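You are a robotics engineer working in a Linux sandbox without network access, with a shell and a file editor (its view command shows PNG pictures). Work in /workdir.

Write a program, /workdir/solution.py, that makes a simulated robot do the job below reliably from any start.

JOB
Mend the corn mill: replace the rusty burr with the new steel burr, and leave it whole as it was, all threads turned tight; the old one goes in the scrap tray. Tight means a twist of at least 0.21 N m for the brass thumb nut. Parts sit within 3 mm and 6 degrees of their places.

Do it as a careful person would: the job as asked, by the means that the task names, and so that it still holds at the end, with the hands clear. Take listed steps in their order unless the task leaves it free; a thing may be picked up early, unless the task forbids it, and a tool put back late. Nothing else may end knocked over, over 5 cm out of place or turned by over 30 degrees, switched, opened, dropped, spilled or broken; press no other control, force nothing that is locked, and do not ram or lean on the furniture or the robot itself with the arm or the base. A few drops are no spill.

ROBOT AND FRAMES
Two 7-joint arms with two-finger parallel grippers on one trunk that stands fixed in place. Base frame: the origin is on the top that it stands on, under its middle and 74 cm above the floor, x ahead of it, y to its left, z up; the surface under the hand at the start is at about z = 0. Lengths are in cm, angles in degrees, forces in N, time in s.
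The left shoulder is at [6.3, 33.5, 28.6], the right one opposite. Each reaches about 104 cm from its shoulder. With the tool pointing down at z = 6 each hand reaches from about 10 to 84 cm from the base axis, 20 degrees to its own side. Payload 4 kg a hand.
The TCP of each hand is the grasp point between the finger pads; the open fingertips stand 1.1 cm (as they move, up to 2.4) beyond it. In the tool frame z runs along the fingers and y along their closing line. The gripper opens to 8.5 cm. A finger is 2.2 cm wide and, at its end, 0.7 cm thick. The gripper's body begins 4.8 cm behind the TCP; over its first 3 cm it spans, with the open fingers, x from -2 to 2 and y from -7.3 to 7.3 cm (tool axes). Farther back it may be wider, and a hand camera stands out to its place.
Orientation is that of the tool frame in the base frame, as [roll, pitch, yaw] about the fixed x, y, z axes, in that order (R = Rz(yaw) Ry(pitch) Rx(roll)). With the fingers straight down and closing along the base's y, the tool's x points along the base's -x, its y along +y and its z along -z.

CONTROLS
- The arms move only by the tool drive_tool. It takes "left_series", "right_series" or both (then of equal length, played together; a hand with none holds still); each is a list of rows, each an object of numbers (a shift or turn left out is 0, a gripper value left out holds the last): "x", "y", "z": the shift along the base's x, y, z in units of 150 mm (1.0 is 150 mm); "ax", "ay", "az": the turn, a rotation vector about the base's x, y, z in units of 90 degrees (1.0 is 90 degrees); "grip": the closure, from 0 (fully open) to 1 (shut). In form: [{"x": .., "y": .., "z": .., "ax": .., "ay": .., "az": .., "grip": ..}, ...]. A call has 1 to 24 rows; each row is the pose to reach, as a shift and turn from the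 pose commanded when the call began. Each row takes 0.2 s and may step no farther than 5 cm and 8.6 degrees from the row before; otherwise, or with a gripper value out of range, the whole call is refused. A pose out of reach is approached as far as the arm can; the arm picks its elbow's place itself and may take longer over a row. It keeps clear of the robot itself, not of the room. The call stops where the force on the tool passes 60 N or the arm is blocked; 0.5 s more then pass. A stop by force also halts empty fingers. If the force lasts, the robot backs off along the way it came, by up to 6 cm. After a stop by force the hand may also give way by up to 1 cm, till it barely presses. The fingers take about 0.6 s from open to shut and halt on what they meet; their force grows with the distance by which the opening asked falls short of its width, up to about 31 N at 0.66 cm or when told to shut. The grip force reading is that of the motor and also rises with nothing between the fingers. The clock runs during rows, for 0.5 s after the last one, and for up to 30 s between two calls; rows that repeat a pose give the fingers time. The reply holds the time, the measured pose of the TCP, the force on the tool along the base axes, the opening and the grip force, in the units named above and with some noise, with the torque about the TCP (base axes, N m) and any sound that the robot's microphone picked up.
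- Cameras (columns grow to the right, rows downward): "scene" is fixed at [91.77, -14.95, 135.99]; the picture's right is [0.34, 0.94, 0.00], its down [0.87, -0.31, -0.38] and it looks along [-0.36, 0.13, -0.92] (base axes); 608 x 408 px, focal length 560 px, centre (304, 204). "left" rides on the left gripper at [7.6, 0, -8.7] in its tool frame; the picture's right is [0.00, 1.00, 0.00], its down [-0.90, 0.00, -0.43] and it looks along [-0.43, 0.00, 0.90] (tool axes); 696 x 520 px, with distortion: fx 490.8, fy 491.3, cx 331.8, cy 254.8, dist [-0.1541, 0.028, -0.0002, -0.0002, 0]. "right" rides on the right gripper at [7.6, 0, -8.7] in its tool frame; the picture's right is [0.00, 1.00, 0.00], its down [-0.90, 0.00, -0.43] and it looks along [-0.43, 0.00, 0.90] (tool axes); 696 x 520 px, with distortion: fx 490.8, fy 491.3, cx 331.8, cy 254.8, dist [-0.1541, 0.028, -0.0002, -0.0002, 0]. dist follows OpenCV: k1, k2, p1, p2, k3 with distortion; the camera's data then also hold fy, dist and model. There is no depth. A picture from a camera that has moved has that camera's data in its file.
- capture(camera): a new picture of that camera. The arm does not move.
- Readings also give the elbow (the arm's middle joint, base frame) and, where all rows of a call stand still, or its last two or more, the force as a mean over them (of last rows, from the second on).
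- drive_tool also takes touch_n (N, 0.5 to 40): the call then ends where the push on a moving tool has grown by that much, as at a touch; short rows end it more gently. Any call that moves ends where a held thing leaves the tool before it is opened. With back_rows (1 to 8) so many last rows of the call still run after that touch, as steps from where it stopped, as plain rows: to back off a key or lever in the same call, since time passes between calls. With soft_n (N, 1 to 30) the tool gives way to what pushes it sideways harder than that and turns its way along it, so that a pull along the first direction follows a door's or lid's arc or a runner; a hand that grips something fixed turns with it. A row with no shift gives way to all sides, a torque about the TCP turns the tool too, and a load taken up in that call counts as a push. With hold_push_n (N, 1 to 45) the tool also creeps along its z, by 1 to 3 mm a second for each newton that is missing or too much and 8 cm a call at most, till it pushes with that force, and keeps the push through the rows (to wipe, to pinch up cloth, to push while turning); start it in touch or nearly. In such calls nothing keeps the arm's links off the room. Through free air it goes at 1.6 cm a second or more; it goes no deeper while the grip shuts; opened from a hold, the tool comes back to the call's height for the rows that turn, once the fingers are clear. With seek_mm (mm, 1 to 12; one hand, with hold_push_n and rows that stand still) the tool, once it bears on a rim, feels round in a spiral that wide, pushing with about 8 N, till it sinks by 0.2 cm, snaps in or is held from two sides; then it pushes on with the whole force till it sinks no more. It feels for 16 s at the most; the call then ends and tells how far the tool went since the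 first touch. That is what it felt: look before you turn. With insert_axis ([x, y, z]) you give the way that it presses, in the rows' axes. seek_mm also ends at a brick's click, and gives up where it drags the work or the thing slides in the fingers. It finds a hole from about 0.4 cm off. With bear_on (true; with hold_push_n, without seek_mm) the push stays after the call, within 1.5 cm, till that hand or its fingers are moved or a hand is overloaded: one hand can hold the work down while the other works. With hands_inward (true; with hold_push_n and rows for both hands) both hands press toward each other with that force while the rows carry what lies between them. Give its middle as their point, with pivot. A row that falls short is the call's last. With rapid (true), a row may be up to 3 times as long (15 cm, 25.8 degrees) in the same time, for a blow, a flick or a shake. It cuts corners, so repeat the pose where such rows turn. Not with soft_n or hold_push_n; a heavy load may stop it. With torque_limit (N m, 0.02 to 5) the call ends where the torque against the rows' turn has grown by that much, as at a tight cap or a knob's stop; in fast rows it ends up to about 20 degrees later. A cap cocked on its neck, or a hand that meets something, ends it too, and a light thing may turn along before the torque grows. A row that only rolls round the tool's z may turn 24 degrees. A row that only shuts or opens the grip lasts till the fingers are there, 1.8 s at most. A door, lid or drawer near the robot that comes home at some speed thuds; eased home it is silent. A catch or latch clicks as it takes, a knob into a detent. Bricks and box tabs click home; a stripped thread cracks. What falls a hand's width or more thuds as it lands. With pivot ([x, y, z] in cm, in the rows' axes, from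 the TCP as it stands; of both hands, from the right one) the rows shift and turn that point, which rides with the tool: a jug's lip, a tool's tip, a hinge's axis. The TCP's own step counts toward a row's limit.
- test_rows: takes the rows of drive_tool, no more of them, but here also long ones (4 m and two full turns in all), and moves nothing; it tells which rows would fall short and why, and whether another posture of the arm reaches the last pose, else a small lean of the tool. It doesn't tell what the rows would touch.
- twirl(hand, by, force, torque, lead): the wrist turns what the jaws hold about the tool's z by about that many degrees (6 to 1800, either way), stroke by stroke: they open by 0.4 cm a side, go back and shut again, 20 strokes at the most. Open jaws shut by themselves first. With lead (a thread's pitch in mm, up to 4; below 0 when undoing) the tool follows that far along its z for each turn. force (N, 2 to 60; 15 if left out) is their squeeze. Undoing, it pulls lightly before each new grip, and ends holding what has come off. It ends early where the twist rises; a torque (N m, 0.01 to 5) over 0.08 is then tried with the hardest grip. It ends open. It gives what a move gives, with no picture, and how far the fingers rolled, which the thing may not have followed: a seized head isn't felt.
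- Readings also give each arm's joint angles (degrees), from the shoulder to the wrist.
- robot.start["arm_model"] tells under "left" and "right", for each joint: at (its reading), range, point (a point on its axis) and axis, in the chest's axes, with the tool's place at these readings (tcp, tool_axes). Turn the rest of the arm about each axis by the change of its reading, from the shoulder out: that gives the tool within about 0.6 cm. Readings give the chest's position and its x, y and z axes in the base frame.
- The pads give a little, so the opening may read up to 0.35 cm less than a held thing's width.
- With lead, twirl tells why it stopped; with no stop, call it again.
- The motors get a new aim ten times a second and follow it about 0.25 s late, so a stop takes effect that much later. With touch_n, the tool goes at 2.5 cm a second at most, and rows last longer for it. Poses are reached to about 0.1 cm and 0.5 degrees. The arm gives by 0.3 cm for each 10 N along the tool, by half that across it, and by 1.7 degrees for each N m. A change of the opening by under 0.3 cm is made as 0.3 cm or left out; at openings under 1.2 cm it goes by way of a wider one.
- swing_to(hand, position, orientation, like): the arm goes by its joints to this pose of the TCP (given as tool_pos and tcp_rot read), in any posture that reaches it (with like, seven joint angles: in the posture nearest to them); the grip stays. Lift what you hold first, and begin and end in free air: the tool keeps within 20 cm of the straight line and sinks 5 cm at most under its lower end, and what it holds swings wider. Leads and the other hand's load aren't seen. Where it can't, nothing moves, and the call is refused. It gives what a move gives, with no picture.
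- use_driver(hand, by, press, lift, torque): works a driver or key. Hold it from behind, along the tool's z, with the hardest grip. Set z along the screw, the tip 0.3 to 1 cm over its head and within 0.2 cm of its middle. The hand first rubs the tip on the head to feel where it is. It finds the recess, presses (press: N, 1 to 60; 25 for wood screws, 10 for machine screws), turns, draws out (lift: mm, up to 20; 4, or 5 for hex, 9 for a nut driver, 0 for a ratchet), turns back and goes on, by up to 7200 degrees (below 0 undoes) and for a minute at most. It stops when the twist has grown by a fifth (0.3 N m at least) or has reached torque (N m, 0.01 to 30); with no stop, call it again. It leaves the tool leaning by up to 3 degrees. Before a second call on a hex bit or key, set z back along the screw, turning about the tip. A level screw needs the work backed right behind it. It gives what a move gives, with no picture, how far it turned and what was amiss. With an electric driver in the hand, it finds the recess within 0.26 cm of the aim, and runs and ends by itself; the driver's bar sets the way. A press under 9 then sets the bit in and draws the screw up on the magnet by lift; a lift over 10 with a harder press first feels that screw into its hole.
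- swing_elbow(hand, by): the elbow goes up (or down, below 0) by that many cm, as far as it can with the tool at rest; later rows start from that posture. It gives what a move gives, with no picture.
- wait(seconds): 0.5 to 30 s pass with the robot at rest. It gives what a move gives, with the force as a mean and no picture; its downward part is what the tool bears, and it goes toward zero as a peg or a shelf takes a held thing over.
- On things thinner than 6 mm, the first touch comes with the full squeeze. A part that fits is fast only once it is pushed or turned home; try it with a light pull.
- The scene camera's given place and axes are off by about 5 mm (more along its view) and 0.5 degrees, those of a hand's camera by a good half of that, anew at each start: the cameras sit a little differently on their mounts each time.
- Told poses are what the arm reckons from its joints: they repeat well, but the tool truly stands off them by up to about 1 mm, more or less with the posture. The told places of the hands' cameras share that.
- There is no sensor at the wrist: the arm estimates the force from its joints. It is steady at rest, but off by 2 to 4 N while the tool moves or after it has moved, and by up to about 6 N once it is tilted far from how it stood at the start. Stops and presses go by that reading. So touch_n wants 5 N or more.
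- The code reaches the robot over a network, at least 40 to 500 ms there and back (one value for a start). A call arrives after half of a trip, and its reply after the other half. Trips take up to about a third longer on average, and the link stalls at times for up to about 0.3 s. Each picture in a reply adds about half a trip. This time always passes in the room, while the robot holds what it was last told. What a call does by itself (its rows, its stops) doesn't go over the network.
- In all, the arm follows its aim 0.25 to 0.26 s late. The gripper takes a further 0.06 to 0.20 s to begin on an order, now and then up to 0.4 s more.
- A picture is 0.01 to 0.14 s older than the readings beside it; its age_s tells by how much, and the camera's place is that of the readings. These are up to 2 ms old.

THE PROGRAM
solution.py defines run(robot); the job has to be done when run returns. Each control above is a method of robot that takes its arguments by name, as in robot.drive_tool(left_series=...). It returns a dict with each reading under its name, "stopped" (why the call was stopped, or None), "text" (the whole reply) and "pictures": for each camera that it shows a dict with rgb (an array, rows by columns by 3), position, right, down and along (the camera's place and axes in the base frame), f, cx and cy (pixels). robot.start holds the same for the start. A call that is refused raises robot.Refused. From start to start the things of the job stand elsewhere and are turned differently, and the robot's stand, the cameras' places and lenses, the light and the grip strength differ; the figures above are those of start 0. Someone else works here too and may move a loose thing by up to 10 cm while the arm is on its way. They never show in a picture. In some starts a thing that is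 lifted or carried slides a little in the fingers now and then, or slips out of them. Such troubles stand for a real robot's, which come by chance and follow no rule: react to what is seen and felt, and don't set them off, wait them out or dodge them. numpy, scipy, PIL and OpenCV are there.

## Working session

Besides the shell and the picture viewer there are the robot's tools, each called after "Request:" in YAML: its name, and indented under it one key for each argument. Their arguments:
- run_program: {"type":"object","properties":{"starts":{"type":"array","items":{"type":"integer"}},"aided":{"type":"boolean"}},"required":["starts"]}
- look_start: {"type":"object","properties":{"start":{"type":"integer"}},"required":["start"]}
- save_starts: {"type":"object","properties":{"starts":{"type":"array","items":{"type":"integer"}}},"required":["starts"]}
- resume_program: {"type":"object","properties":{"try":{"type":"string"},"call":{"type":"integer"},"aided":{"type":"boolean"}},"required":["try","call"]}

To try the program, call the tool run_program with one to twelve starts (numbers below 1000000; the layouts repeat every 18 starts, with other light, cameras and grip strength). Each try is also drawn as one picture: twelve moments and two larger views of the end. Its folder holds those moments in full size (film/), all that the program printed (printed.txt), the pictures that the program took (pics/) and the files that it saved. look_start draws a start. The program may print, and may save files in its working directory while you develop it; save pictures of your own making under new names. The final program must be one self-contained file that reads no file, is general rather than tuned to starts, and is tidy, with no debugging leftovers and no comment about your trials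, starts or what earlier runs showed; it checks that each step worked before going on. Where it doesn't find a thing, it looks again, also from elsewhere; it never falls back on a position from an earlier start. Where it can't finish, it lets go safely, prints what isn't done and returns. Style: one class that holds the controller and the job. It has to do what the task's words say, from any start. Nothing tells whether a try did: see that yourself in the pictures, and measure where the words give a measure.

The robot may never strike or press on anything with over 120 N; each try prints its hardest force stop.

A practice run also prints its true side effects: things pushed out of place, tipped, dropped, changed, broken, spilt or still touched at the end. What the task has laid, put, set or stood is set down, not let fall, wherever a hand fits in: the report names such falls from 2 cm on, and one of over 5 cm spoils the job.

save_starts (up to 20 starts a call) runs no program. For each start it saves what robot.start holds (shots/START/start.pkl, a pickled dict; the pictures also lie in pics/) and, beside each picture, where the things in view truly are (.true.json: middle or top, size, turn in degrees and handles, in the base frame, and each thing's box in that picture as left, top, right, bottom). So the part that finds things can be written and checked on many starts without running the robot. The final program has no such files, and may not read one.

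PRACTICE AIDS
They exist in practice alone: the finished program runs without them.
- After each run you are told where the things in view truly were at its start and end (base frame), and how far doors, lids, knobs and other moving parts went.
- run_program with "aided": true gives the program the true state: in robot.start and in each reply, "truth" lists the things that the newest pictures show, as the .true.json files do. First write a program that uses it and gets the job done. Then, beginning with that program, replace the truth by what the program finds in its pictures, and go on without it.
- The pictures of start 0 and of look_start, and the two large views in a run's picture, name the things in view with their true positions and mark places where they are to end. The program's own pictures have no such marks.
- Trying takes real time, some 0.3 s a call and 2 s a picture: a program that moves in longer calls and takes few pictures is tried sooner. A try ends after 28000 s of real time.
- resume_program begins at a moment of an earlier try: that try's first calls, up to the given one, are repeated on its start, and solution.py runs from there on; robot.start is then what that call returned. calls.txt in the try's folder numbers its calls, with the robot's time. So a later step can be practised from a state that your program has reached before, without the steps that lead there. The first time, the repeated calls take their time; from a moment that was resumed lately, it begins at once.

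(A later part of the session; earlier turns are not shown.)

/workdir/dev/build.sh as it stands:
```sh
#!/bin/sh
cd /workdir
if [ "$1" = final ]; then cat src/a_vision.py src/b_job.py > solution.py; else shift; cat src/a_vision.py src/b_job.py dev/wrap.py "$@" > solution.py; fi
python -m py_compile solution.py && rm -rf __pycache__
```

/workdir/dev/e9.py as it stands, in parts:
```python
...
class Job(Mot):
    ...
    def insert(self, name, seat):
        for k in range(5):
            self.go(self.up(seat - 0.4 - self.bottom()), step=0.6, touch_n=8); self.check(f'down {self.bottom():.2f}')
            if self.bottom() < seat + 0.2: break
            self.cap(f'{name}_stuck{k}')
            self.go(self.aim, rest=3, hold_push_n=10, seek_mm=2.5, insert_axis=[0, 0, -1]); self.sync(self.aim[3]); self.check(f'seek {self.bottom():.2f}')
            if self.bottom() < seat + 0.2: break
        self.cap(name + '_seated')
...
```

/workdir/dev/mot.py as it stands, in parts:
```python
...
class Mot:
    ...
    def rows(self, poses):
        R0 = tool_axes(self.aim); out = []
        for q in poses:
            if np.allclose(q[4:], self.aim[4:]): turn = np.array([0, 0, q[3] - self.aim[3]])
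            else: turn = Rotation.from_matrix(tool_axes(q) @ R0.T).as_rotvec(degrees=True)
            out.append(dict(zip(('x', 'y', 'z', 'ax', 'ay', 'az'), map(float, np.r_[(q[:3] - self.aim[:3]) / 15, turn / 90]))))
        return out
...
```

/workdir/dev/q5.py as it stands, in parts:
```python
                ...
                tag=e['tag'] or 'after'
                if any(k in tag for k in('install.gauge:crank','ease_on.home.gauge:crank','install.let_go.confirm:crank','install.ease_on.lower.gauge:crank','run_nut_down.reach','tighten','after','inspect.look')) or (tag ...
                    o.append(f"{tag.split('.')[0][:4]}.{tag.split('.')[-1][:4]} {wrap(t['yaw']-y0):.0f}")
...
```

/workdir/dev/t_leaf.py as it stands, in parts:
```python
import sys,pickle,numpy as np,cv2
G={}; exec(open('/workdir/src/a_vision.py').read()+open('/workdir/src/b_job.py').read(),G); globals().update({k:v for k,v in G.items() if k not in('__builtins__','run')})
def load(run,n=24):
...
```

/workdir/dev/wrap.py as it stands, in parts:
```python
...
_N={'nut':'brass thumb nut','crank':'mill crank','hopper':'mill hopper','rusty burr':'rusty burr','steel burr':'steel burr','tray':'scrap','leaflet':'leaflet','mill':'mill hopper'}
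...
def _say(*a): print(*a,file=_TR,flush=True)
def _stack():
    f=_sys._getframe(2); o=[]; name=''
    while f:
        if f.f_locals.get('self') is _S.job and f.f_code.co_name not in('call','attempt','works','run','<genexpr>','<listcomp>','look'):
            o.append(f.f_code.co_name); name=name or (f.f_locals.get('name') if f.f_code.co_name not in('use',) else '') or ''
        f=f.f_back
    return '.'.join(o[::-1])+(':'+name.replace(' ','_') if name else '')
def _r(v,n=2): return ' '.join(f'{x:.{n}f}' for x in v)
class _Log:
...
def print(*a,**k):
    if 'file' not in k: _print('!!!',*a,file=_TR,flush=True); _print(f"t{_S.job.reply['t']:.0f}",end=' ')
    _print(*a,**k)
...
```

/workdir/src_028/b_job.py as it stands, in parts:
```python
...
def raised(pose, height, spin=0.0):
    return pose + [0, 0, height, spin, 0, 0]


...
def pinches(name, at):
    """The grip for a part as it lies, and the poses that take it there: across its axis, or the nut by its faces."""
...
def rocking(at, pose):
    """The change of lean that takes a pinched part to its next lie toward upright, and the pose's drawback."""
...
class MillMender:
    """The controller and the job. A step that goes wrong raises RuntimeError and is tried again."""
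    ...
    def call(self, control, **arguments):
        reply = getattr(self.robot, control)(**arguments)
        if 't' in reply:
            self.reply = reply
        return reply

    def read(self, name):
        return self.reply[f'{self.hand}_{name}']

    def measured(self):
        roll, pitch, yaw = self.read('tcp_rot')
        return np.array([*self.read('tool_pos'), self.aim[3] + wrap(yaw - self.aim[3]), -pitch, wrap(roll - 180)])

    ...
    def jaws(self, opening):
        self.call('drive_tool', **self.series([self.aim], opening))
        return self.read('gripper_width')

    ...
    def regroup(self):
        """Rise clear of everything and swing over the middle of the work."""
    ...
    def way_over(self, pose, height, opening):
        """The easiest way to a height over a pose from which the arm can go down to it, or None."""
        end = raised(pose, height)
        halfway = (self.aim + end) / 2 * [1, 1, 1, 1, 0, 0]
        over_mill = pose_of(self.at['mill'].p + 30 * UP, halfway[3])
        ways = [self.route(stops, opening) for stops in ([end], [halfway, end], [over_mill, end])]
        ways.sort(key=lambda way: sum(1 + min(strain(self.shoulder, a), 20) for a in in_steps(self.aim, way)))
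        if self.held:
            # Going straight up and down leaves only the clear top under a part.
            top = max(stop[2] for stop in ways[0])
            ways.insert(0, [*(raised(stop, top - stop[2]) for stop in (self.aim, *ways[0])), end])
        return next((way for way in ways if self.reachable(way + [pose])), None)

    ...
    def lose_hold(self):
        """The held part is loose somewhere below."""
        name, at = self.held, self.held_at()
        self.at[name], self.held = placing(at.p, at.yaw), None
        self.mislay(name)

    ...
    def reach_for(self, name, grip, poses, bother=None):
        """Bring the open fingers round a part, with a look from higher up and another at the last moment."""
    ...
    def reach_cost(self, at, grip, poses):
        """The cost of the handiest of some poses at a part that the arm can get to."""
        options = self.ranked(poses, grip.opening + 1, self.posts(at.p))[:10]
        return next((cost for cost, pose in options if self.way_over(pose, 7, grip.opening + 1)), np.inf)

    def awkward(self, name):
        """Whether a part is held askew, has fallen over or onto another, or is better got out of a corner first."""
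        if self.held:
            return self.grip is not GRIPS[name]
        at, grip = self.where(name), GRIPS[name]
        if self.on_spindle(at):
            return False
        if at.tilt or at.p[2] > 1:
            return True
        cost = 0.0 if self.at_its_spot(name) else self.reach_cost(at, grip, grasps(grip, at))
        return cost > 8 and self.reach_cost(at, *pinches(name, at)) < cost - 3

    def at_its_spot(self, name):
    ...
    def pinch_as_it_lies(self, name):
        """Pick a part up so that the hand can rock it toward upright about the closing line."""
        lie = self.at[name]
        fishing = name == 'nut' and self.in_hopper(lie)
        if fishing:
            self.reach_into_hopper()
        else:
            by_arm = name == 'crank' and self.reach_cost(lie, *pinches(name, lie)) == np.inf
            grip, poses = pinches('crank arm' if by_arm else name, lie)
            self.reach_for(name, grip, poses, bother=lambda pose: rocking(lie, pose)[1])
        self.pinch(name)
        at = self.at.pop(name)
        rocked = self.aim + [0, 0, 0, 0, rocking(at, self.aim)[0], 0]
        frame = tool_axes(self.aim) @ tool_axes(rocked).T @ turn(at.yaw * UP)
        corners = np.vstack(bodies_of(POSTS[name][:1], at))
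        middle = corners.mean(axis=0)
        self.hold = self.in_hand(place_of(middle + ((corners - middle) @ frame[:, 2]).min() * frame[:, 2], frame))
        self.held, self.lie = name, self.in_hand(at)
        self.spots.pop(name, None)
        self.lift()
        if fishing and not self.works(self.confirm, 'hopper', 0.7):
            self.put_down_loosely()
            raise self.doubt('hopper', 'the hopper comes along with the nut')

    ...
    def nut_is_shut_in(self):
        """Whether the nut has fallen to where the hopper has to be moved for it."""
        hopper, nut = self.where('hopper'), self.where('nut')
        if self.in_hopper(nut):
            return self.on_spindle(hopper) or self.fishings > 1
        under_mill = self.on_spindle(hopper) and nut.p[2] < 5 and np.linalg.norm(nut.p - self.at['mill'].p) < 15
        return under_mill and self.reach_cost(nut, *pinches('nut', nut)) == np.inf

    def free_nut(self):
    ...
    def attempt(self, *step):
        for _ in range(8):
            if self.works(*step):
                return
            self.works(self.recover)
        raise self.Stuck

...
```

```bash
cd /workdir && awk '/DROP crank/{f=1} f{print; n++} /RESULT crank/{exit}' runs/028_start101/trace.txt | grep -v "^    test" | sed 's/lay_aside.set_right.//' | cut -c1-170
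```

```text
   DROP crank row 12 54.76 -14.93 21.29 -58.35 -0.08 -0.15
86 t206 lay_aside.carry_aside.carry.travel.move._series2:crank  [54.81 -14.92 21.30 | -59 -0.2 -0.3] F-0 1 1 Mz-0.05 w2.44 J4 36 -28 78 17 71 -92 e63  ['heard: thud']
87 t207 lay_aside.carry_aside.carry.travel.move._series2.jaws:crank  [54.81 -14.92 21.29 | -59 -0.2 -0.3] F-0 1 1 Mz-0.06 w0.0 J4 36 -28 78 17 71 -92 e63  
!!! Trouble: dropped crank
88 t209 recover.jaws  [54.81 -14.92 21.29 | -59 -0.2 -0.3] F-0 0 1 Mz-0.06 w0.99 J4 36 -28 78 17 71 -92 e63  
89 t210 recover.move  [54.75 -14.93 28.34 | -59 -0.2 -0.3] F1 1 -1 Mz-0.04 w0.99 J4 34 -30 69 16 82 -91 e64  
90 t212 awkward.where.look_down_on.travel.move:crank  [39.88 -13.79 33.03 | -12 35.0 -0.3] F2 -0 2 Mz-0.03 w8.45 J16 0 -38 113 38 57 -84 e71  
91 PIC awkward.where.look_down_on:crank
      fit crank [66.02 -14.01 1.30] yaw -113.1 tilt 82.0 e0.26 c0.77 NO ERR 0.46 -0.77 -2.22 yaw -167.1 true tilt 51
92 t218 awkward.where.glimpse.look_down_on.travel.move:crank  [55.70 -16.34 16.21 | -16 35.0 -0.3] F-0 0 0 Mz0.03 w8.45 J16 30 -25 112 73 41 -110 e65  
93 PIC awkward.where.glimpse.look_down_on:crank
      fit crank [61.56 -22.06 1.30] yaw 58.7 tilt 82.0 e0.31 c0.86 NO ERR 0.30 -0.47 -2.22 yaw 4.7 true tilt 51
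94 t224 awkward.where.look_down_on.travel.move:crank  [52.76 -33.51 33.07 | 78 35.1 -0.2] F-1 1 -0 Mz-0.07 w8.45 J-59 67 -111 82 44 87 42 e46  
95 PIC awkward.where.look_down_on:crank
      fit crank [62.39 -21.21 0.00] yaw 55.2 tilt 0.0 e0.52 c1.00 ERR -0.91 1.62 -1.20 yaw 1.2 true tilt 51
96 t229 awkward.where.glimpse.look_down_on.travel.move:crank  [60.89 -21.45 18.65 | 46 20.0 0.1] F-1 -0 0 Mz-0.04 w8.45 J-34 59 -82 91 61 63 -7 e51  
97 PIC awkward.where.glimpse.look_down_on:crank
      fit crank [61.40 -22.35 0.00] yaw 54.0 tilt 0.0 e0.39 c0.94 ERR -1.82 0.41 -1.20 yaw -0.0 true tilt 51
98 t236 pinch_as_it_lies.reach_for.travel.move:crank  [66.47 -13.59 11.55 | -36 44.9 -0.1] F1 -0 2 Mz0.1 w5.54 J26 51 -18 86 75 59 -124 e55  
99 PIC pinch_as_it_lies.reach_for.confirm:crank
      fit crank [61.80 -22.09 0.00] yaw 54.0 tilt 0.0 e0.26 c1.00 NO ERR -1.42 0.68 -1.20 yaw 0.0 true tilt 51
      fit crank [68.56 -29.80 0.00] yaw 31.1 tilt 0.0 e0.24 c0.95 NO ERR 6.65 -8.47 -1.20 yaw -22.9 true tilt 51
100 t238 pinch_as_it_lies.reach_for.move:crank  [66.37 -13.65 7.02 | -36 44.9 -0.3] F1 -0 1 Mz-0.02 w4.55 J28 55 -16 87 78 57 -129 e53  
101 PIC pinch_as_it_lies.reach_for.confirm:crank
      fit crank [60.84 -23.80 0.00] yaw 54.5 tilt 0.0 e0.16 c0.81 NO ERR -2.42 -1.01 -1.20 yaw 0.5 true tilt 51
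      fit crank [61.25 -24.41 0.00] yaw 71.0 tilt 0.0 e0.09 c1.00 NO ERR -3.25 -0.98 -1.20 yaw 17.0 true tilt 51
102 t240 pinch_as_it_lies.reach_for.move:crank  [66.39 -13.60 6.46 | -36 44.9 -0.3] F1 -1 1 Mz0.03 w4.55 J28 56 -16 87 78 56 -130 e52  
103 t241 pinch_as_it_lies.reach_for.move:crank  [66.46 -13.51 4.94 | -36 45.1 -0.4] F-2 -0 8 Mz0.01 w4.59 J28 58 -15 87 79 56 -131 e51  
104 t243 pinch_as_it_lies.pinch.jaws:crank  [66.34 -13.60 4.56 | -36 44.9 -0.3] F0 -1 4 Mz0.1 w0.0 J28 58 -15 87 80 56 -132 e51  
!!! Trouble: the fingers did not close on the crank
105 t244 recover.jaws  [66.41 -13.57 4.53 | -36 44.9 -0.3] F0 -0 2 Mz0.02 w0.99 J28 58 -15 87 80 56 -132 e51  
106 t245 recover.move  [66.41 -13.66 11.53 | -36 44.8 -0.3] F0 -0 0 Mz0.06 w0.99 J26 51 -18 87 75 59 -123 e55  
107 t247 awkward.where.look_down_on.travel.move:crank  [51.93 -19.16 27.22 | -18 20.2 0.2] F1 -1 0 Mz0.04 w8.48 J-9 21 -47 98 37 59 -70 e68  
108 PIC awkward.where.look_down_on:crank
      fit crank [61.58 -22.19 1.30] yaw 55.8 tilt 82.0 e0.27 c0.77 NO ERR 0.14 -0.54 -2.22 yaw 2.8 true tilt 51
109 t252 awkward.where.glimpse.look_down_on.travel.move:crank  [59.91 -17.23 18.41 | -16 19.8 0.0] F-0 1 0 Mz0.01 w8.48 J-2 37 -40 92 48 54 -74 e63  
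110 PIC awkward.where.glimpse.look_down_on:crank
      fit crank [61.68 -22.46 0.00] yaw 53.2 tilt 11.8 e0.51 c1.00 ERR -1.84 -0.04 -0.43 yaw 0.2 true tilt 51
111 t256 pinch_as_it_lies.reach_for.travel.move:crank  [67.29 -15.08 13.60 | -37 15.0 0.0] F0 0 -0 Mz-0.05 w5.61 J7 52 -32 67 43 66 -83 e55  
112 PIC pinch_as_it_lies.reach_for.confirm:crank
      fit crank [61.38 -22.99 0.00] yaw 56.8 tilt 11.8 e0.33 c0.95 NO ERR -2.36 -0.40 -0.43 yaw 3.8 true tilt 51
      fit crank [61.38 -22.99 0.00] yaw 55.8 tilt 11.8 e0.20 c0.86 NO ERR -2.29 -0.45 -0.43 yaw 2.8 true tilt 51
113 t259 pinch_as_it_lies.reach_for.move:crank  [67.19 -15.02 9.00 | -37 15.0 -0.1] F0 1 0 Mz-0.07 w4.59 J7 55 -32 70 46 61 -86 e53  
114 PIC pinch_as_it_lies.reach_for.confirm:crank
      fit crank [60.84 -23.25 0.00] yaw 56.3 tilt 11.8 e0.34 c1.00 NO ERR -2.87 -0.68 -0.43 yaw 3.3 true tilt 51
      fit crank [69.23 -33.33 0.00] yaw 117.5 tilt 11.8 e0.35 c0.92 NO ERR 1.09 -10.20 -0.43 yaw 64.5 true tilt 51
115 t261 pinch_as_it_lies.reach_for.move:crank  [67.19 -15.02 8.45 | -37 15.0 -0.1] F1 1 0 Mz-0.07 w4.59 J8 55 -32 70 46 60 -86 e53  
116 t262 pinch_as_it_lies.reach_for.move:crank  [67.24 -15.07 6.46 | -37 15.0 -0.1] F-0 1 1 Mz-0.04 w4.59 J8 57 -31 71 47 58 -87 e52  
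117 t264 pinch_as_it_lies.pinch.jaws:crank  [67.25 -15.07 6.49 | -37 15.0 -0.1] F-0 2 1 Mz-0.04 w0.0 J8 57 -31 71 47 58 -87 e52  
!!! Trouble: the fingers did not close on the crank
118 t265 recover.jaws  [67.25 -15.07 6.48 | -37 15.0 -0.1] F0 1 1 Mz-0.04 w0.99 J8 57 -31 71 47 58 -87 e52  
119 t266 recover.move  [67.24 -15.04 13.58 | -37 15.0 0.0] F-0 0 -1 Mz-0.01 w0.99 J7 52 -34 67 44 66 -83 e55  
120 t269 awkward.where.look_down_on.travel.move:crank  [52.35 -19.28 27.21 | -18 19.8 0.1] F0 0 0 Mz-0.12 w8.48 J-9 22 -47 97 37 60 -70 e68  
121 PIC awkward.where.look_down_on:crank
      fit crank [62.42 -22.47 0.00] yaw 55.8 tilt 0.0 e0.32 c0.82 NO ERR -1.23 0.69 -1.20 yaw 2.8 true tilt 51
122 t274 awkward.where.glimpse.look_down_on.travel.move:crank  [59.26 -16.72 18.65 | -15 19.8 -0.1] F-0 -0 1 Mz0.03 w8.48 J-2 36 -41 92 48 54 -74 e63  
123 PIC awkward.where.glimpse.look_down_on:crank
      fit crank [61.77 -22.73 0.00] yaw 53.9 tilt 0.0 e0.42 c0.91 ERR -1.74 0.32 -1.20 yaw 0.9 true tilt 51
124 t279 pinch_as_it_lies.reach_for.travel.move:crank  [67.01 -14.24 11.78 | -36 29.8 0.1] F1 0 1 Mz-0.02 w5.61 J17 50 -24 79 58 57 -102 e56  
125 PIC pinch_as_it_lies.reach_for.confirm:crank
      fit crank [61.85 -23.54 0.00] yaw 64.5 tilt 0.0 e0.10 c0.94 NO ERR -2.44 -0.01 -1.20 yaw 11.5 true tilt 51
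      fit crank [61.91 -21.09 0.00] yaw -59.5 tilt 0.0 e0.39 c0.81 ERR -2.00 -6.22 -1.20 yaw -112.5 true tilt 51
!!! Trouble: the crank has moved
126 t282 recover.move  [67.08 -14.15 18.76 | -36 29.9 0.2] F1 0 2 Mz-0.05 w5.61 J16 45 -27 75 54 64 -95 e59  
127 t285 pinch_as_it_lies.reach_for.travel.move:crank  [66.91 -29.60 11.95 | 31 -0.2 0.2] F0 1 0 Mz0.0 w5.61 J-18 61 -53 62 46 77 2 e50  
128 PIC pinch_as_it_lies.reach_for.confirm:crank
      fit crank [62.31 -20.39 0.00] yaw -64.6 tilt 0.0 e0.19 c0.68 NO ERR -1.99 -5.72 -1.20 yaw -117.6 true tilt 51
      fit crank [68.89 -13.47 0.00] yaw -136.6 tilt 0.0 e0.26 c1.00 NO ERR -1.07 2.26 -1.20 yaw 170.4 true tilt 51
129 t287 pinch_as_it_lies.reach_for.move:crank  [66.95 -29.65 7.43 | 30 -0.3 0.1] F0 0 1 Mz0.01 w4.59 J-18 63 -51 64 47 72 0 e48  
130 PIC pinch_as_it_lies.reach_for.confirm:crank
      fit crank [61.06 -19.77 0.00] yaw -60.7 tilt 0.0 e0.17 c0.67 NO ERR -2.94 -4.94 -1.20 yaw -113.7 true tilt 51
      fit crank [70.36 -16.49 0.00] yaw -146.5 tilt 0.0 e0.26 c0.34 NO ERR -0.12 -0.10 -1.20 yaw 160.5 true tilt 51
131 t289 pinch_as_it_lies.reach_for.move:crank  [67.00 -29.69 6.97 | 30 -0.3 0.0] F1 1 1 Mz-0.07 w4.59 J-18 64 -51 65 47 71 0 e48  
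132 t290 pinch_as_it_lies.reach_for.move:crank  [66.95 -29.67 4.88 | 30 -0.3 0.0] F1 0 -0 Mz-0.04 w4.59 J-17 65 -50 66 48 69 -0 e47  
133 t292 pinch_as_it_lies.pinch.jaws:crank  [66.95 -29.69 4.98 | 30 -0.0 -0.1] F0 1 0 Mz-0.09 w0.0 J-18 65 -50 66 48 69 -0 e47  
!!! Trouble: the fingers did not close on the crank
134 t293 recover.jaws  [66.95 -29.69 4.99 | 30 -0.0 -0.1] F0 1 0 Mz-0.08 w0.99 J-18 65 -50 66 48 69 -0 e47  
135 t294 recover.move  [66.92 -29.64 11.95 | 30 -0.0 -0.1] F-0 0 -1 Mz-0.04 w0.99 J-18 60 -53 63 45 76 2 e50  
136 t296 awkward.where.look_down_on.travel.move:crank  [54.49 -27.76 27.25 | 43 19.9 -0.4] F-0 -0 1 Mz-0.02 w8.48 J-50 38 -79 96 35 59 9 e62  
137 PIC awkward.where.look_down_on:crank
      fit crank [62.61 -21.61 -0.17] yaw 55.7 tilt 32.3 e0.44 c1.00 ERR -2.09 -0.38 0.81 yaw 2.7 true tilt 51
138 t302 awkward.where.glimpse.look_down_on.travel.move:crank  [60.12 -23.29 20.94 | 44 19.7 0.1] F-0 -0 -1 Mz0.07 w8.48 J-34 45 -68 91 42 54 5 e59  
139 PIC awkward.where.glimpse.look_down_on:crank
      fit crank [61.74 -22.44 0.00] yaw 53.1 tilt 0.0 e0.44 c1.00 ERR -1.71 0.58 -1.20 yaw 0.1 true tilt 51
140 t308 pinch_as_it_lies.reach_for.travel.move:crank  [66.90 -13.84 11.55 | -37 44.8 -0.2] F1 2 1 Mz-0.13 w5.61 J40 50 7 86 57 46 -115 e56  
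141 PIC pinch_as_it_lies.reach_for.confirm:crank
      fit crank [62.14 -22.21 0.00] yaw 53.5 tilt 0.0 e0.30 c0.92 NO ERR -1.35 0.82 -1.20 yaw 0.5 true tilt 51
      fit crank [71.48 -28.40 0.00] yaw 30.0 tilt 0.0 e0.19 c0.95 NO ERR 9.32 -6.85 -1.20 yaw -23.0 true tilt 51
142 t311 pinch_as_it_lies.reach_for.move:crank  [66.91 -13.77 7.04 | -37 44.8 -0.3] F0 -0 1 Mz0.03 w4.59 J42 54 9 86 59 43 -120 e53  
143 PIC pinch_as_it_lies.reach_for.confirm:crank
      fit crank [61.98 -23.61 0.00] yaw 69.0 tilt 0.0 e0.09 c1.00 NO ERR -2.66 0.06 -1.20 yaw 16.0 true tilt 51
      fit crank [62.92 -23.38 0.00] yaw -56.1 tilt 0.0 e0.24 c0.82 NO ERR -0.74 -8.35 -1.20 yaw -109.1 true tilt 51
144 t313 pinch_as_it_lies.reach_for.move:crank  [66.90 -13.77 6.49 | -37 44.8 -0.3] F0 -0 1 Mz0.06 w4.59 J42 55 9 86 59 42 -120 e53  
145 t314 pinch_as_it_lies.reach_for.move:crank  [66.91 -13.65 4.85 | -37 44.9 -0.3] F1 1 5 Mz-0.08 w4.59 J42 57 10 86 59 41 -122 e52  
146 t316 pinch_as_it_lies.pinch.jaws:crank  [66.89 -13.69 4.60 | -37 45.0 -0.3] F1 2 4 Mz-0.03 w0.0 J43 57 10 86 60 41 -123 e51  
!!! Trouble: the fingers did not close on the crank
147 t317 recover.jaws  [66.86 -13.76 4.50 | -37 45.0 -0.3] F1 0 2 Mz0.03 w0.99 J43 57 10 86 60 41 -123 e51  
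148 t318 recover.move  [66.79 -13.81 11.50 | -37 44.9 -0.3] F2 -0 0 Mz-0.13 w0.99 J41 50 8 86 56 46 -115 e56  
149 t320 awkward.where.look_down_on.travel.move:crank  [45.89 -17.09 23.73 | -19 35.0 0.0] F-0 0 1 Mz-0.05 w8.51 J41 11 -2 120 50 42 -98 e70  
150 PIC awkward.where.look_down_on:crank
      fit crank [66.83 -14.87 1.30] yaw -116.6 tilt 82.0 e0.20 c0.62 NO ERR 0.33 -1.05 -2.32 yaw -168.6 true tilt 50
151 t328 awkward.where.look_down_on.travel.move:crank  [58.59 -31.85 27.23 | 71 20.0 0.0] F0 2 1 Mz-0.13 w8.51 J-40 39 -56 78 15 69 61 e62  
152 PIC awkward.where.look_down_on:crank
      fit crank [62.02 -20.70 1.30] yaw 47.5 tilt 82.0 e0.23 c0.69 NO ERR 0.61 0.50 -2.32 yaw -4.5 true tilt 50
153 PIC awkward.where.look_at_scene:crank
      fit crank [61.72 -22.64 0.00] yaw 52.6 tilt 0.0 e0.49 c0.45 ERR -2.00 0.65 -1.30 yaw 0.6 true tilt 50
154 t336 awkward.where.glimpse.look_down_on.travel.move:crank  [60.31 -22.95 18.66 | 44 20.1 0.2] F0 1 -0 Mz-0.01 w8.51 J-23 36 -41 93 17 42 24 e63  
155 PIC awkward.where.glimpse.look_down_on:crank
      fit crank [62.06 -22.69 0.00] yaw 52.5 tilt 0.0 e0.35 c1.00 NO ERR -1.66 0.60 -1.30 yaw 0.5 true tilt 50
156 t342 awkward.where.look_down_on.travel.move:crank  [55.17 -14.94 27.27 | -49 19.9 0.3] F-0 1 -1 Mz-0.01 w8.51 J29 28 -3 80 22 70 -88 e66  
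157 PIC awkward.where.look_down_on:crank
      fit crank [62.04 -22.17 1.30] yaw 54.8 tilt 82.0 e0.22 c0.62 NO ERR 0.35 -0.31 -2.32 yaw 2.8 true tilt 50
158 PIC awkward.where.look_at_scene:crank
      fit crank [46.46 -4.93 1.30] yaw 80.0 tilt 82.0 e0.49 c0.66 ERR -22.02 19.76 -2.32 yaw 28.0 true tilt 50
159 t350 awkward.where.glimpse.look_down_on.travel.move:crank  [44.09 0.05 19.50 | 11 4.9 -0.1] F-0 0 1 Mz-0.1 w8.51 J28 31 -23 89 17 59 -45 e65  
160 PIC awkward.where.glimpse.look_down_on:crank
      fit crank [46.46 -4.93 0.00] yaw 0.0 tilt 0.0 e0.00 c0.00 NO ERR -15.34 14.47 -1.30 yaw -52.0 true tilt 50
161 t356 awkward.where.look_down_on.travel.move:crank  [55.08 -28.02 27.16 | 6 19.9 -0.1] F1 0 0 Mz-0.03 w8.51 J-12 16 -22 100 9 46 -7 e69  
162 PIC awkward.where.look_down_on:crank
      fit crank [66.70 -15.49 1.29] yaw -129.1 tilt 90.5 e0.31 c0.67 NO ERR -1.00 -1.60 -2.76 yaw 178.9 true tilt 50
163 t362 awkward.where.look_down_on.travel.move:crank  [44.04 -7.68 27.27 | -2 19.9 0.0] F-0 2 -0 Mz-0.08 w8.51 J24 14 -23 102 25 54 -61 e70  
164 PIC awkward.where.look_down_on:crank
      fit crank [48.78 -30.27 0.70] yaw 77.8 tilt 0.0 e0.17 c0.31 NO ERR -16.88 -6.08 -0.60 yaw 25.8 true tilt 50
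165 t367 awkward.where.look_down_on.travel.regroup.move:crank  [43.76 -12.45 40.91 | -2 19.9 0.0] F1 1 0 Mz-0.11 w8.51 J17 5 -22 86 15 74 -43 e70  
166 t370 awkward.where.look_down_on.travel.regroup.swing_over:crank swing_to [50.99 -27.05 45.95 | 8 25.0 -0.1] F1 -0 -0 Mz-0.01 w8.51 J-2 2 -9 82 0 71 1 e71  
!!! Trouble: the arm finds no way there
167 t375 awkward.where.look_down_on.travel.move:crank  [21.96 -29.28 28.94 | 114 4.9 0.0] F0 0 -0 Mz-0.07 w8.51 J-1 -18 -3 124 -6 76 113 e69  
168 PIC awkward.where.look_down_on:crank
      fit crank [14.14 -42.62 1.30] yaw -179.7 tilt 82.0 e0.37 c0.50 NO ERR -57.45 -25.92 -2.32 yaw 128.3 true tilt 50
169 t381 awkward.where.look_down_on.travel.move:crank  [29.41 -17.51 27.27 | 75 20.1 0.4] F-0 0 -0 Mz-0.03 w8.51 J-2 -9 -13 125 -24 58 76 e70  
170 PIC awkward.where.look_down_on:crank
      fit crank [43.72 -23.08 0.70] yaw 168.9 tilt 0.0 e0.14 c0.38 NO ERR -27.79 -2.73 -0.60 yaw 116.9 true tilt 50
!!! Trouble: the crank is nowhere to be seen
171 t386 awkward.where.look_down_on.travel.move:crank  [49.27 -33.54 23.77 | 41 34.9 0.2] F-0 0 -1 Mz-0.12 w8.51 J-18 12 5 119 -50 44 100 e70  
172 PIC awkward.where.look_down_on:crank
      fit crank [63.37 -19.91 1.30] yaw 52.1 tilt 83.0 e0.36 c0.85 NO ERR 1.69 1.58 -3.99 yaw 0.1 true tilt 50
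173 t393 awkward.where.glimpse.look_down_on.travel.move:crank  [63.34 -21.64 16.91 | 45 20.1 0.0] F1 2 1 Mz-0.05 w8.51 J10 34 10 90 -27 44 59 e63  
174 PIC awkward.where.glimpse.look_down_on:crank
      fit crank [61.49 -22.62 -0.13] yaw 50.5 tilt 10.6 e0.48 c1.00 ERR -1.85 0.13 -1.18 yaw -1.5 true tilt 50
175 t399 pinch_as_it_lies.reach_for.travel.move:crank  [67.91 -15.23 12.46 | -40 15.0 0.0] F0 1 -0 Mz-0.05 w5.64 J44 55 48 68 -29 61 -41 e52  
176 PIC pinch_as_it_lies.reach_for.confirm:crank
      fit crank [61.24 -23.28 -0.13] yaw 54.5 tilt 10.6 e0.39 c0.83 ERR -2.34 -0.30 -1.18 yaw 2.5 true tilt 50
177 t401 pinch_as_it_lies.reach_for.move:crank  [67.08 -15.54 7.93 | -35 14.9 -0.1] F0 1 1 Mz-0.06 w4.65 J43 57 44 74 -30 53 -36 e51  
178 PIC pinch_as_it_lies.reach_for.confirm:crank
      fit crank [60.74 -23.61 -0.13] yaw 57.8 tilt 10.6 e0.41 c0.95 ERR -3.04 -0.46 -1.18 yaw 5.8 true tilt 50
179 t403 pinch_as_it_lies.reach_for.move:crank  [66.16 -15.52 7.43 | -32 14.9 -0.2] F1 1 -0 Mz-0.11 w4.65 J44 56 43 77 -30 50 -33 e52  
180 t404 pinch_as_it_lies.reach_for.move:crank  [66.12 -15.56 5.41 | -32 14.9 -0.2] F1 1 0 Mz-0.05 w4.65 J43 57 42 78 -31 48 -32 e51  
181 t406 pinch_as_it_lies.pinch.jaws:crank  [66.11 -15.49 5.46 | -32 15.1 0.0] F1 1 0 Mz0.06 w0.0 J43 57 42 78 -31 47 -32 e51  
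!!! Trouble: the fingers did not close on the crank
182 t407 recover.jaws  [66.11 -15.49 5.46 | -32 15.1 0.1] F1 1 0 Mz0.05 w0.99 J43 57 42 78 -31 47 -32 e51  
183 t409 recover.move  [66.11 -15.51 12.38 | -32 15.1 0.0] F1 0 -0 Mz-0.08 w0.99 J45 52 46 75 -28 55 -33 e54  
!!! RESULT crank False  228s [([66.7, -19.4, 4.0], 50)]
```

```bash
cd /workdir && awk '/DROP steel/{f=1} f{print; n++} /RESULT steel/{exit}' runs/028_start109/trace.txt | grep -v "^    test" | grep -E "fit|pinch.jaws|put_down_loosely.jaws|SPOT|!!!|DROP" | sed 's/install.take.set_right.//;s/install.//' | cut -c1-170
```

```text
   DROP steel burr row 3 50.73 -37.70 21.90 96.24 33.00 0.00
!!! Trouble: dropped steel burr
      fit steel burr [43.02 -27.07 9.19] yaw -6.7 tilt 0.0 e0.16 c1.00 NO ERR -3.69 11.43 7.49 yaw -5.7 true tilt 90
      fit steel burr [45.67 -38.02 2.80] yaw -31.3 tilt 90.0 e0.48 c0.94 ERR -0.09 -0.09 0.00 yaw 29.7 true tilt 90
      fit steel burr [45.59 -38.16 2.83] yaw -30.7 tilt 91.6 e0.70 c1.00 ERR -0.17 -0.22 -0.00 yaw -29.7 true tilt 90
      fit steel burr [44.21 -36.73 2.83] yaw -39.0 tilt 91.6 e0.21 c0.50 NO ERR -1.64 1.08 -0.00 yaw 22.0 true tilt 90
      fit steel burr [45.86 -38.01 2.83] yaw -212.0 tilt 91.6 e0.40 c0.55 ERR -1.77 1.07 -0.00 yaw 29.0 true tilt 90
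!!! Trouble: the steel burr has moved
      fit steel burr [45.86 -38.06 2.83] yaw -210.7 tilt 91.6 e0.49 c0.58 ERR -1.79 1.00 -0.00 yaw -29.7 true tilt 90
      fit steel burr [45.90 -38.01 2.83] yaw -211.8 tilt 91.6 e0.54 c0.44 ERR -1.74 1.07 -0.00 yaw 29.2 true tilt 90
213 t412 pinch_as_it_lies.pinch.jaws:steel_burr  [45.17 -37.56 3.90 | -32 -15.5 -0.4] F1 -2 1 Mz0.21 w5.52 J-18 44 -11 101 3 50 -25 e59  
   SPOT steel burr 50 -14 0 0
217 t422 put_down_loosely.jaws:steel_burr  [50.13 -14.24 3.92 | -61 -15.8 -0.8] F1 -1 3 Mz0.28 w6.85 J7 46 -11 95 -11 45 -67 e58  
      fit steel burr [50.85 -14.70 2.63] yaw -59.5 tilt 89.9 e0.77 c1.00 ERR 0.11 -0.05 -0.17 yaw -29.5 true tilt 90
      fit steel burr [50.76 -14.72 2.62] yaw -59.4 tilt 89.5 e0.77 c1.00 ERR 0.02 -0.07 -0.17 yaw -29.4 true tilt 90
      fit steel burr [50.58 -14.85 2.62] yaw -59.6 tilt 89.5 e0.79 c1.00 ERR -0.17 -0.20 -0.17 yaw -29.6 true tilt 90
      fit steel burr [50.75 -14.82 2.62] yaw -60.1 tilt 89.5 e0.69 c0.83 ERR -0.01 -0.18 -0.17 yaw 29.9 true tilt 90
230 t444 pinch_as_it_lies.pinch.jaws:steel_burr  [51.57 -16.31 3.60 | 120 30.1 0.3] F1 -2 -1 Mz0.27 w5.6 J-26 69 -59 86 30 58 90 e44  
   SPOT steel burr 50 -14 0 0
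234 t453 put_down_loosely.jaws:steel_burr  [49.56 -13.44 2.65 | 120 -44.7 0.9] F2 -1 3 Mz-0.04 w6.8 J37 59 -21 93 63 73 25 e50  
      fit steel burr [49.88 -14.21 2.20] yaw -162.5 tilt 180.0 e0.68 c1.00 ERR 0.08 -0.11 0.00 yaw -2.5 true tilt 180
      fit steel burr [49.87 -14.16 2.20] yaw -162.6 tilt 180.0 e0.63 c1.00 ERR 0.07 -0.06 0.00 yaw -2.6 true tilt 180
      fit steel burr [49.86 -14.19 2.20] yaw -159.8 tilt 180.0 e0.68 c1.00 ERR 0.06 -0.09 0.00 yaw 0.2 true tilt 180
      fit steel burr [49.84 -14.16 2.20] yaw -159.7 tilt 180.0 e0.59 c1.00 ERR 0.04 -0.06 0.00 yaw 0.3 true tilt 180
246 t474 pinch_as_it_lies.pinch.jaws:steel_burr  [50.41 -14.57 2.40 | 140 44.9 -0.1] F-2 -2 -0 Mz-0.02 w5.6 J-18 79 -56 66 20 80 116 e37  
   SPOT steel burr 58 -30 0 0
251 t486 put_down_loosely.jaws:steel_burr  [57.63 -28.74 3.46 | 105 -45.3 -0.4] F2 -0 2 Mz0.03 w6.85 J48 61 33 91 22 46 60 e49  
      fit steel burr [57.41 -29.44 2.77] yaw -74.6 tilt 90.4 e0.71 c1.00 ERR 0.01 0.00 -0.04 yaw 29.4 true tilt 90
      fit steel burr [58.63 -31.37 2.80] yaw -257.1 tilt 90.0 e0.52 c1.00 ERR 0.68 0.20 0.00 yaw 26.9 true tilt 90
      fit steel burr [58.28 -31.53 2.80] yaw -254.0 tilt 90.0 e0.71 c1.00 ERR 0.27 0.03 0.00 yaw -30.0 true tilt 90
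      fit steel burr [58.13 -31.58 2.80] yaw -254.1 tilt 90.0 e0.64 c1.00 ERR 0.12 -0.03 0.00 yaw 29.9 true tilt 90
264 t511 pinch_as_it_lies.pinch.jaws:steel_burr  [57.57 -29.73 3.59 | -74 45.1 0.3] F1 -1 2 Mz0.18 w5.56 J59 69 55 94 -8 42 -93 e43  
   SPOT steel burr 56 -8 0 0
270 t528 put_down_loosely.jaws:steel_burr  [55.34 -7.56 2.21 | 150 -44.8 1.0] F2 0 2 Mz0.01 w6.76 J70 59 32 100 43 27 57 e50  
      fit steel burr [55.88 -8.06 2.20] yaw -160.5 tilt 180.0 e0.62 c1.00 ERR -0.02 -0.06 0.00 yaw -5.5 true tilt 180
      fit steel burr [55.88 -8.05 2.20] yaw -157.4 tilt 180.0 e0.63 c1.00 ERR -0.02 -0.05 0.00 yaw -2.4 true tilt 180
      fit steel burr [55.89 -8.00 2.20] yaw -155.3 tilt 180.0 e0.77 c1.00 ERR -0.01 -0.00 0.00 yaw -0.3 true tilt 180
      fit steel burr [55.92 -8.00 2.20] yaw -155.1 tilt 180.0 e0.79 c1.00 ERR 0.02 -0.00 0.00 yaw -0.1 true tilt 180
282 t552 pinch_as_it_lies.pinch.jaws:steel_burr  [55.15 -7.82 2.38 | -15 44.9 -0.3] F1 2 3 Mz0.08 w5.6 J80 63 49 114 -23 -2 -50 e47  
   SPOT steel burr 58 -0 0 0
286 t562 put_down_loosely.jaws:steel_burr  [57.76 -1.33 3.53 | -99 -45.0 0.9] F2 -2 -1 Mz0.46 w6.85 J22 55 17 98 -89 53 -39 e53  
!!! Trouble: the steel burr will not stand
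      fit steel burr [58.44 0.93 2.79] yaw -100.2 tilt 90.6 e0.71 c1.00 ERR 0.24 -0.05 -0.02 yaw 29.8 true tilt 90
      fit steel burr [58.14 -1.22 2.89] yaw 80.5 tilt 88.9 e0.75 c0.92 ERR 0.34 -0.03 0.11 yaw -29.5 true tilt 90
      fit steel burr [57.90 -1.25 2.89] yaw 80.2 tilt 88.9 e0.59 c0.86 ERR 0.10 -0.07 0.11 yaw -29.8 true tilt 90
      fit steel burr [58.17 -0.36 2.89] yaw 87.0 tilt 88.9 e0.23 c0.93 NO ERR 0.24 0.83 0.11 yaw -23.0 true tilt 90
      fit steel burr [55.96 8.20 2.89] yaw -84.6 tilt 88.9 e0.08 c1.00 NO ERR -1.95 7.20 0.11 yaw -14.6 true tilt 90
299 t586 pinch_as_it_lies.pinch.jaws:steel_burr  [58.13 0.09 4.04 | -100 14.9 0.0] F2 -1 2 Mz0.14 w5.6 J51 69 43 48 -28 82 -122 e43  
   SPOT steel burr 54 2 0 0
303 t594 put_down_loosely.jaws:steel_burr  [54.06 1.09 3.18 | -90 -45.3 -0.2] F-1 -2 -0 Mz0.12 w6.8 J10 56 -6 96 -71 41 -42 e52  
      fit steel burr [54.10 1.79 0.00] yaw -10.4 tilt 0.0 e0.94 c1.00 ERR -0.00 -0.01 0.00 yaw -0.4 true tilt 0
      fit steel burr [54.07 1.78 0.00] yaw -10.4 tilt 0.0 e0.88 c1.00 ERR -0.03 -0.02 0.00 yaw -0.4 true tilt 0
      fit steel burr [54.09 1.81 0.00] yaw 109.6 tilt 0.0 e0.93 c1.00 ERR -0.01 0.01 0.00 yaw -0.4 true tilt 0
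      fit steel burr [54.09 1.81 0.00] yaw 109.6 tilt 0.0 e0.93 c1.00 ERR -0.01 0.01 0.00 yaw -0.4 true tilt 0
315 t618 take.pinch.jaws:steel_burr  [53.98 1.44 3.03 | 80 33.1 -0.1] F-0 1 1 Mz0.32 w5.52 J-2 58 -40 98 15 15 50 e51  
      fit steel burr [54.07 1.83 0.07] yaw 109.7 tilt 0.0 e0.87 c0.96 ERR 0.07 -0.07 0.07 yaw -0.3 true tilt 0
      fit steel burr [43.02 -27.04 18.85] yaw 119.9 tilt 0.4 e0.85 c1.00 ERR 0.02 -0.04 0.05 yaw -0.1 true tilt 1
      fit steel burr [43.04 -26.99 18.31] yaw 119.9 tilt 0.4 e0.86 c1.00 ERR 0.04 0.01 0.01 yaw -0.1 true tilt 1
      fit steel burr [42.95 -27.00 6.28] yaw 119.9 tilt 0.5 e0.66 c0.89 ERR 0.05 -0.00 0.08 yaw -0.1 true tilt 0
      fit steel burr [43.02 -27.07 6.20] yaw 119.9 tilt 0.0 e0.87 c1.00 ERR 0.12 -0.07 0.00 yaw -0.1 true tilt 0
!!! RESULT steel burr True  276s [([42.9, -27.0, 7.3], 0)]
```

```bash
cd /workdir && python - <<'E'
p='src/b_job.py'
s=open(p).read()
def rep(old,new):
    global s
    assert s.count(old)==1,(s.count(old),old)
    s=s.replace(old,new)
rep("""            top = max(stop[2] for stop in ways[0])
            ways.insert(0, [*(raised(stop, top - stop[2]) for stop in (self.aim, *ways[0])), end])
""","""            stops = [self.aim, *ways[0]]
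            top = max(stop[2] for stop in stops)
            ways.insert(0, [*(raised(stop, top - stop[2]) for stop in stops), end])
""")
rep("""    def awkward(self, name):
""","""    def pinch_for(self, name):
        \"\"\"The cost, grip and poses for a part as it lies; the crank's arm will do where its knob is out of reach.\"\"\"
        for kind in ('crank', 'crank arm') if name == 'crank' else (name,):
            grip, poses = pinches(kind, self.at[name])
            cost = self.reach_cost(self.at[name], grip, poses)
            if cost < np.inf:
                break
        return cost, grip, poses

    def awkward(self, name):
""")
rep("""        return cost > 8 and self.reach_cost(at, *pinches(name, at)) < cost - 3
""","""        return cost > 8 and self.pinch_for(name)[0] < cost - 3
""")
rep("""            by_arm = name == 'crank' and self.reach_cost(lie, *pinches(name, lie)) == np.inf
            grip, poses = pinches('crank arm' if by_arm else name, lie)
            self.reach_for(name, grip, poses, bother=lambda pose: rocking(lie, pose)[1])
""","""            self.reach_for(name, *self.pinch_for(name)[1:], bother=lambda pose: rocking(lie, pose)[1])
""")
rep("""        return under_mill and self.reach_cost(nut, *pinches('nut', nut)) == np.inf
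""","""        return under_mill and self.pinch_for('nut')[0] == np.inf
""")
open(p,'w').write(s)
E
awk 'length>120{print FILENAME": "FNR}' src/*.py
awk '/DROP crank/{f=1} f{print; n++} /RESULT crank/{exit}' runs/028_start106/trace.txt | sed 's/lay_aside.set_right.//' | cut -c1-250 | head -30; grep -n "SPOT" runs/028_start106/trace.txt | head -5; grep -n SPOT runs/028_start10[03]/trace.txt | head -12;  grep -n "DROP" runs/028_start10[236]/trace.txt
```

```text
   DROP crank row 14 -2.84 -15.78 21.41 -194.81 -2.57 -0.09
88 t215 lay_aside.carry_aside.carry.travel.move._series2:crank  [-2.87 -15.73 21.42 | 165 -2.5 -0.1] F-1 1 2 Mz0.14 w2.43 J65 54 -80 83 55 88 51 e54  ['heard: thud']
89 t217 lay_aside.carry_aside.carry.travel.move._series2.jaws:crank  [-2.87 -15.72 21.40 | 165 -2.5 -0.1] F-1 1 2 Mz0.14 w0.0 J65 54 -80 83 55 88 51 e54  
!!! Trouble: dropped crank
90 t218 recover.jaws  [-2.87 -15.72 21.40 | 165 -2.5 -0.1] F-1 1 2 Mz0.14 w0.99 J65 54 -80 83 55 88 51 e54  
91 t219 recover.move  [-2.83 -15.78 28.43 | 165 -2.5 0.0] F-1 0 -1 Mz0.11 w0.99 J66 50 -83 74 51 96 55 e56  
92 t223 awkward.where.look_down_on.travel.move:crank  [-5.79 -13.07 36.99 | -89 4.0 -0.2] F-1 1 0 Mz0.15 w8.51 J71 30 -62 70 29 91 -38 e65  
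93 t224 awkward.where.look_down_on.travel.move:crank  [-6.16 -12.73 38.23 | -74 4.9 -0.3] F-0 0 1 Mz0.13 w8.51 J74 28 -58 69 27 92 -52 e66  
94 PIC awkward.where.look_down_on:crank
      fit crank [-8.89 -17.37 1.30] yaw -112.3 tilt 82.0 e0.55 c0.92 ERR 0.07 -0.08 -0.02 yaw -0.3 true tilt 78
95 t230 awkward.where.glimpse.look_down_on.travel.move:crank  [-11.88 -19.95 19.55 | -109 5.0 -0.2] F-1 1 0 Mz0.23 w8.51 J80 48 -59 77 43 73 -30 e57  
96 PIC awkward.where.glimpse.look_down_on:crank
      fit crank [-8.85 -17.35 1.30] yaw -113.3 tilt 82.0 e0.53 c0.96 ERR 0.05 0.01 -0.02 yaw -1.3 true tilt 78
97 t235 pinch_as_it_lies.reach_for.travel.regroup.move:crank  [-4.65 -16.81 40.94 | -109 5.0 -0.2] F-1 1 1 Mz0.11 w8.51 J73 36 -66 56 35 100 -15 e63  
98 t239 pinch_as_it_lies.reach_for.travel.regroup.swing_over:crank swing_to [16.98 0.85 45.96 | -72 25.2 0.1] F-1 0 1 Mz0.14 w8.51 J68 -14 -2 96 -2 73 3 e69  
!!! Trouble: the arm finds no way there
99 t240 pinch_as_it_lies.reach_for.travel.regroup.swing_over:crank swing_to [16.98 0.85 45.96 | -72 25.2 0.1] F-1 0 1 Mz0.14 w8.51 J68 -14 -2 96 -2 73 3 e69  
!!! Trouble: the arm finds no way there
100 t241 pinch_as_it_lies.reach_for.travel.regroup.swing_over:crank swing_to [17.00 0.85 45.96 | -72 25.2 0.2] F-1 0 1 Mz0.19 w8.51 J64 -14 -4 96 -2 73 4 e69  
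!!! Trouble: the arm finds no way there
101 t242 pinch_as_it_lies.reach_for.travel.regroup.swing_over:crank swing_to [16.97 0.83 45.96 | -72 25.1 0.1] F-1 0 1 Mz0.05 w8.51 J67 -14 -2 96 -2 73 3 e69  
!!! Trouble: the arm finds no way there
102 t243 pinch_as_it_lies.reach_for.travel.regroup.swing_over:crank swing_to [16.99 0.84 45.96 | -72 25.1 0.1] F-1 0 1 Mz0.06 w8.51 J67 -14 -2 96 -2 73 3 e69  
!!! Trouble: the arm finds no way there
103 t244 pinch_as_it_lies.reach_for.travel.regroup.swing_over:crank swing_to [17.00 0.85 45.96 | -72 25.1 0.2] F-1 1 1 Mz0.1 w8.51 J64 -14 -4 96 -2 73 4 e69  
!!! Trouble: the arm finds no way there
104 t245 pinch_as_it_lies.reach_for.travel.regroup.swing_over:crank swing_to [16.98 0.84 45.96 | -72 25.1 0.1] F-1 1 1 Mz0.05 w8.51 J68 -14 -2 96 -2 73 3 e69  
!!! Trouble: the arm finds no way there
!!! RESULT crank False  47s [([-13.3, -20.8, 1.7], 78)]
20:   SPOT nut -0 -14 0 90
21:   SPOT hopper 24 -24 0 90
22:   SPOT crank -8 -16 0 -30
91:   SPOT nut 4 -14 0 90
runs/028_start100/trace.txt:20:   SPOT nut -2 -14 0 90
runs/028_start100/trace.txt:21:   SPOT hopper 26 -2 0 90
runs/028_start100/trace.txt:22:   SPOT crank -8 -20 0 0
runs/028_start100/trace.txt:165:   SPOT crank -12 -26 0 30
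runs/028_start100/trace.txt:171:   SPOT crank -12 -26 0 30
runs/028_start100/trace.txt:198:   SPOT crank -12 -26 0 30
runs/028_start100/trace.txt:206:   SPOT crank -12 -26 0 30
runs/028_start100/trace.txt:232:   SPOT crank -12 -26 0 30
runs/028_start100/trace.txt:240:   SPOT crank -12 -26 0 30
runs/028_start100/trace.txt:245:   SPOT crank -12 -26 0 30
runs/028_start100/trace.txt:266:   SPOT crank 22 -30 0 -30
runs/028_start100/trace.txt:296:   SPOT crank 22 -30 0 -30
runs/028_start102/trace.txt:62:   DROP nut row 6 45.51 -15.86 21.61 134.40 -0.14 0.07
runs/028_start102/trace.txt:114:   DROP crank row 3 52.06 -18.91 21.20 162.44 0.18 -0.12
runs/028_start102/trace.txt:184:   DROP hopper row 4 35.68 -13.37 26.60 -8.09 0.08 0.08
runs/028_start102/trace.txt:286:   DROP rusty burr row 4 59.40 -30.18 21.85 70.13 33.11 0.11
runs/028_start102/trace.txt:339:   DROP steel burr row 3 57.53 -23.80 21.91 -53.56 33.00 0.00
runs/028_start103/trace.txt:62:   DROP nut row 14 8.71 -15.63 21.51 -36.39 -0.10 0.05
runs/028_start103/trace.txt:115:   DROP crank row 5 27.97 -7.43 21.16 -90.23 -3.51 -0.07
runs/028_start103/trace.txt:470:   DROP hopper row 4 23.72 -28.33 26.52 -82.18 -0.05 0.05
runs/028_start103/trace.txt:758:   DROP rusty burr row 3 16.94 -4.49 21.77 -142.71 33.00 -0.04
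runs/028_start103/trace.txt:811:   DROP steel burr row 3 21.48 -2.69 21.95 -163.67 33.00 0.00
runs/028_start106/trace.txt:62:   DROP nut row 7 3.19 -12.83 21.55 26.58 -0.16 -0.16
runs/028_start106/trace.txt:119:   DROP crank row 14 -2.84 -15.78 21.41 -194.81 -2.57 -0.09
runs/028_start106/trace.txt:160:   DROP hopper row 4 22.66 -20.92 26.69 -81.95 -0.08 0.00
runs/028_start106/trace.txt:246:   DROP rusty burr row 5 15.39 6.18 21.84 -171.13 33.05 0.00
runs/028_start106/trace.txt:299:   DROP steel burr row 3 24.78 6.23 22.06 -133.99 33.00 0.00
```

```bash
cd /workdir && cat dev/x_regroup.py; cat > dev/x_crank.py <<'E'

# ---- experiment: drop the crank on purpose; on odd starts regroup with every held part instead
import os as _os
_NUM=int(_os.getcwd().rsplit('start',1)[-1]) if 'start' in _os.getcwd() else 0
_S.drop=False; _rng=np.random.default_rng(_NUM)
_series=MillMender.series
def _series2(self,poses,opening=None):
    out=_series(self,poses,opening)
    if _S.drop and self.held and _sys._getframe(1).f_code.co_name=='move' and 'carry' in _stack():
        P=np.array(poses); d=np.linalg.norm(P[:,:2]-self.at['mill'].p[:2],axis=1); e=np.linalg.norm(P[:,:2]-P[-1,:2],axis=1)
        ok=np.flatnonzero((P[:,2]>P[:,2].max()-3)&(d>(11 if self.held!='nut' else 8))&((e>9)|(self.held!='rusty burr')))
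        if len(ok):
            k=int(_rng.choice(ok)); rows=out[f'{self.hand}_series']; _S.drop=False
            for r in rows[k:]: r['grip']=float(1-(self.grip.width+0.8)/8.53)
            del rows[k+4:]; _say('   DROP',self.held,'row',k,_r(poses[k])); name=self.held
            self.call('drive_tool',**out); self.aim=self.measured(); self.lose_hold(); self.jaws(0); raise RuntimeError('dropped '+name)
    return out
MillMender.series=_series2
_carry=MillMender.carry
def _carry2(self,*a,**k):
    if _NUM%2: self.regroup()
    return _carry(self,*a,**k)
MillMender.carry=_carry2
_plain=run
def run(robot):
    if _NUM%2: return _plain(robot)
    _S.job=J=MillMender(_Log(robot))
    for step in (J.find_mill,J.measure_mill,J.make_room,J.undo_nut): J.attempt(step)
    for name in ('nut','crank'):
        _S.drop=True; t=J.reply['t']
        try: J.attempt(J.lay_aside,name); ok=True
        except MillMender.Stuck: ok=False
        T=[x for x in _S.truth or [] if x['name']==_N[name]]
        print('RESULT',name,ok,'not dropped' if _S.drop else '',f"{J.reply['t']-t:.0f}s",[(x['centre'],x['tilt']) for x in T])
    print('end')
E
sh dev/build.sh dev && python dev/dry.py 1 | tail -2; sh dev/build.sh dev dev/x_crank.py
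```

```text
def run(robot):
    _S.job=J=MillMender(_Log(robot)); J.hand='left'; J.shoulder=np.array([6.3,33.5,28.6]); J.take_bearings()
    J.at['mill']=placing((17,-7,0),90); J.at['leaflet']=placing((-13.7,-0.3,0),96)
    for n in('crank','hopper','rusty burr'): J.at[n]=J.seat_of(n)
    print(J.works(J.regroup))
t330 The mill is mended.
t330 cpu 6
```

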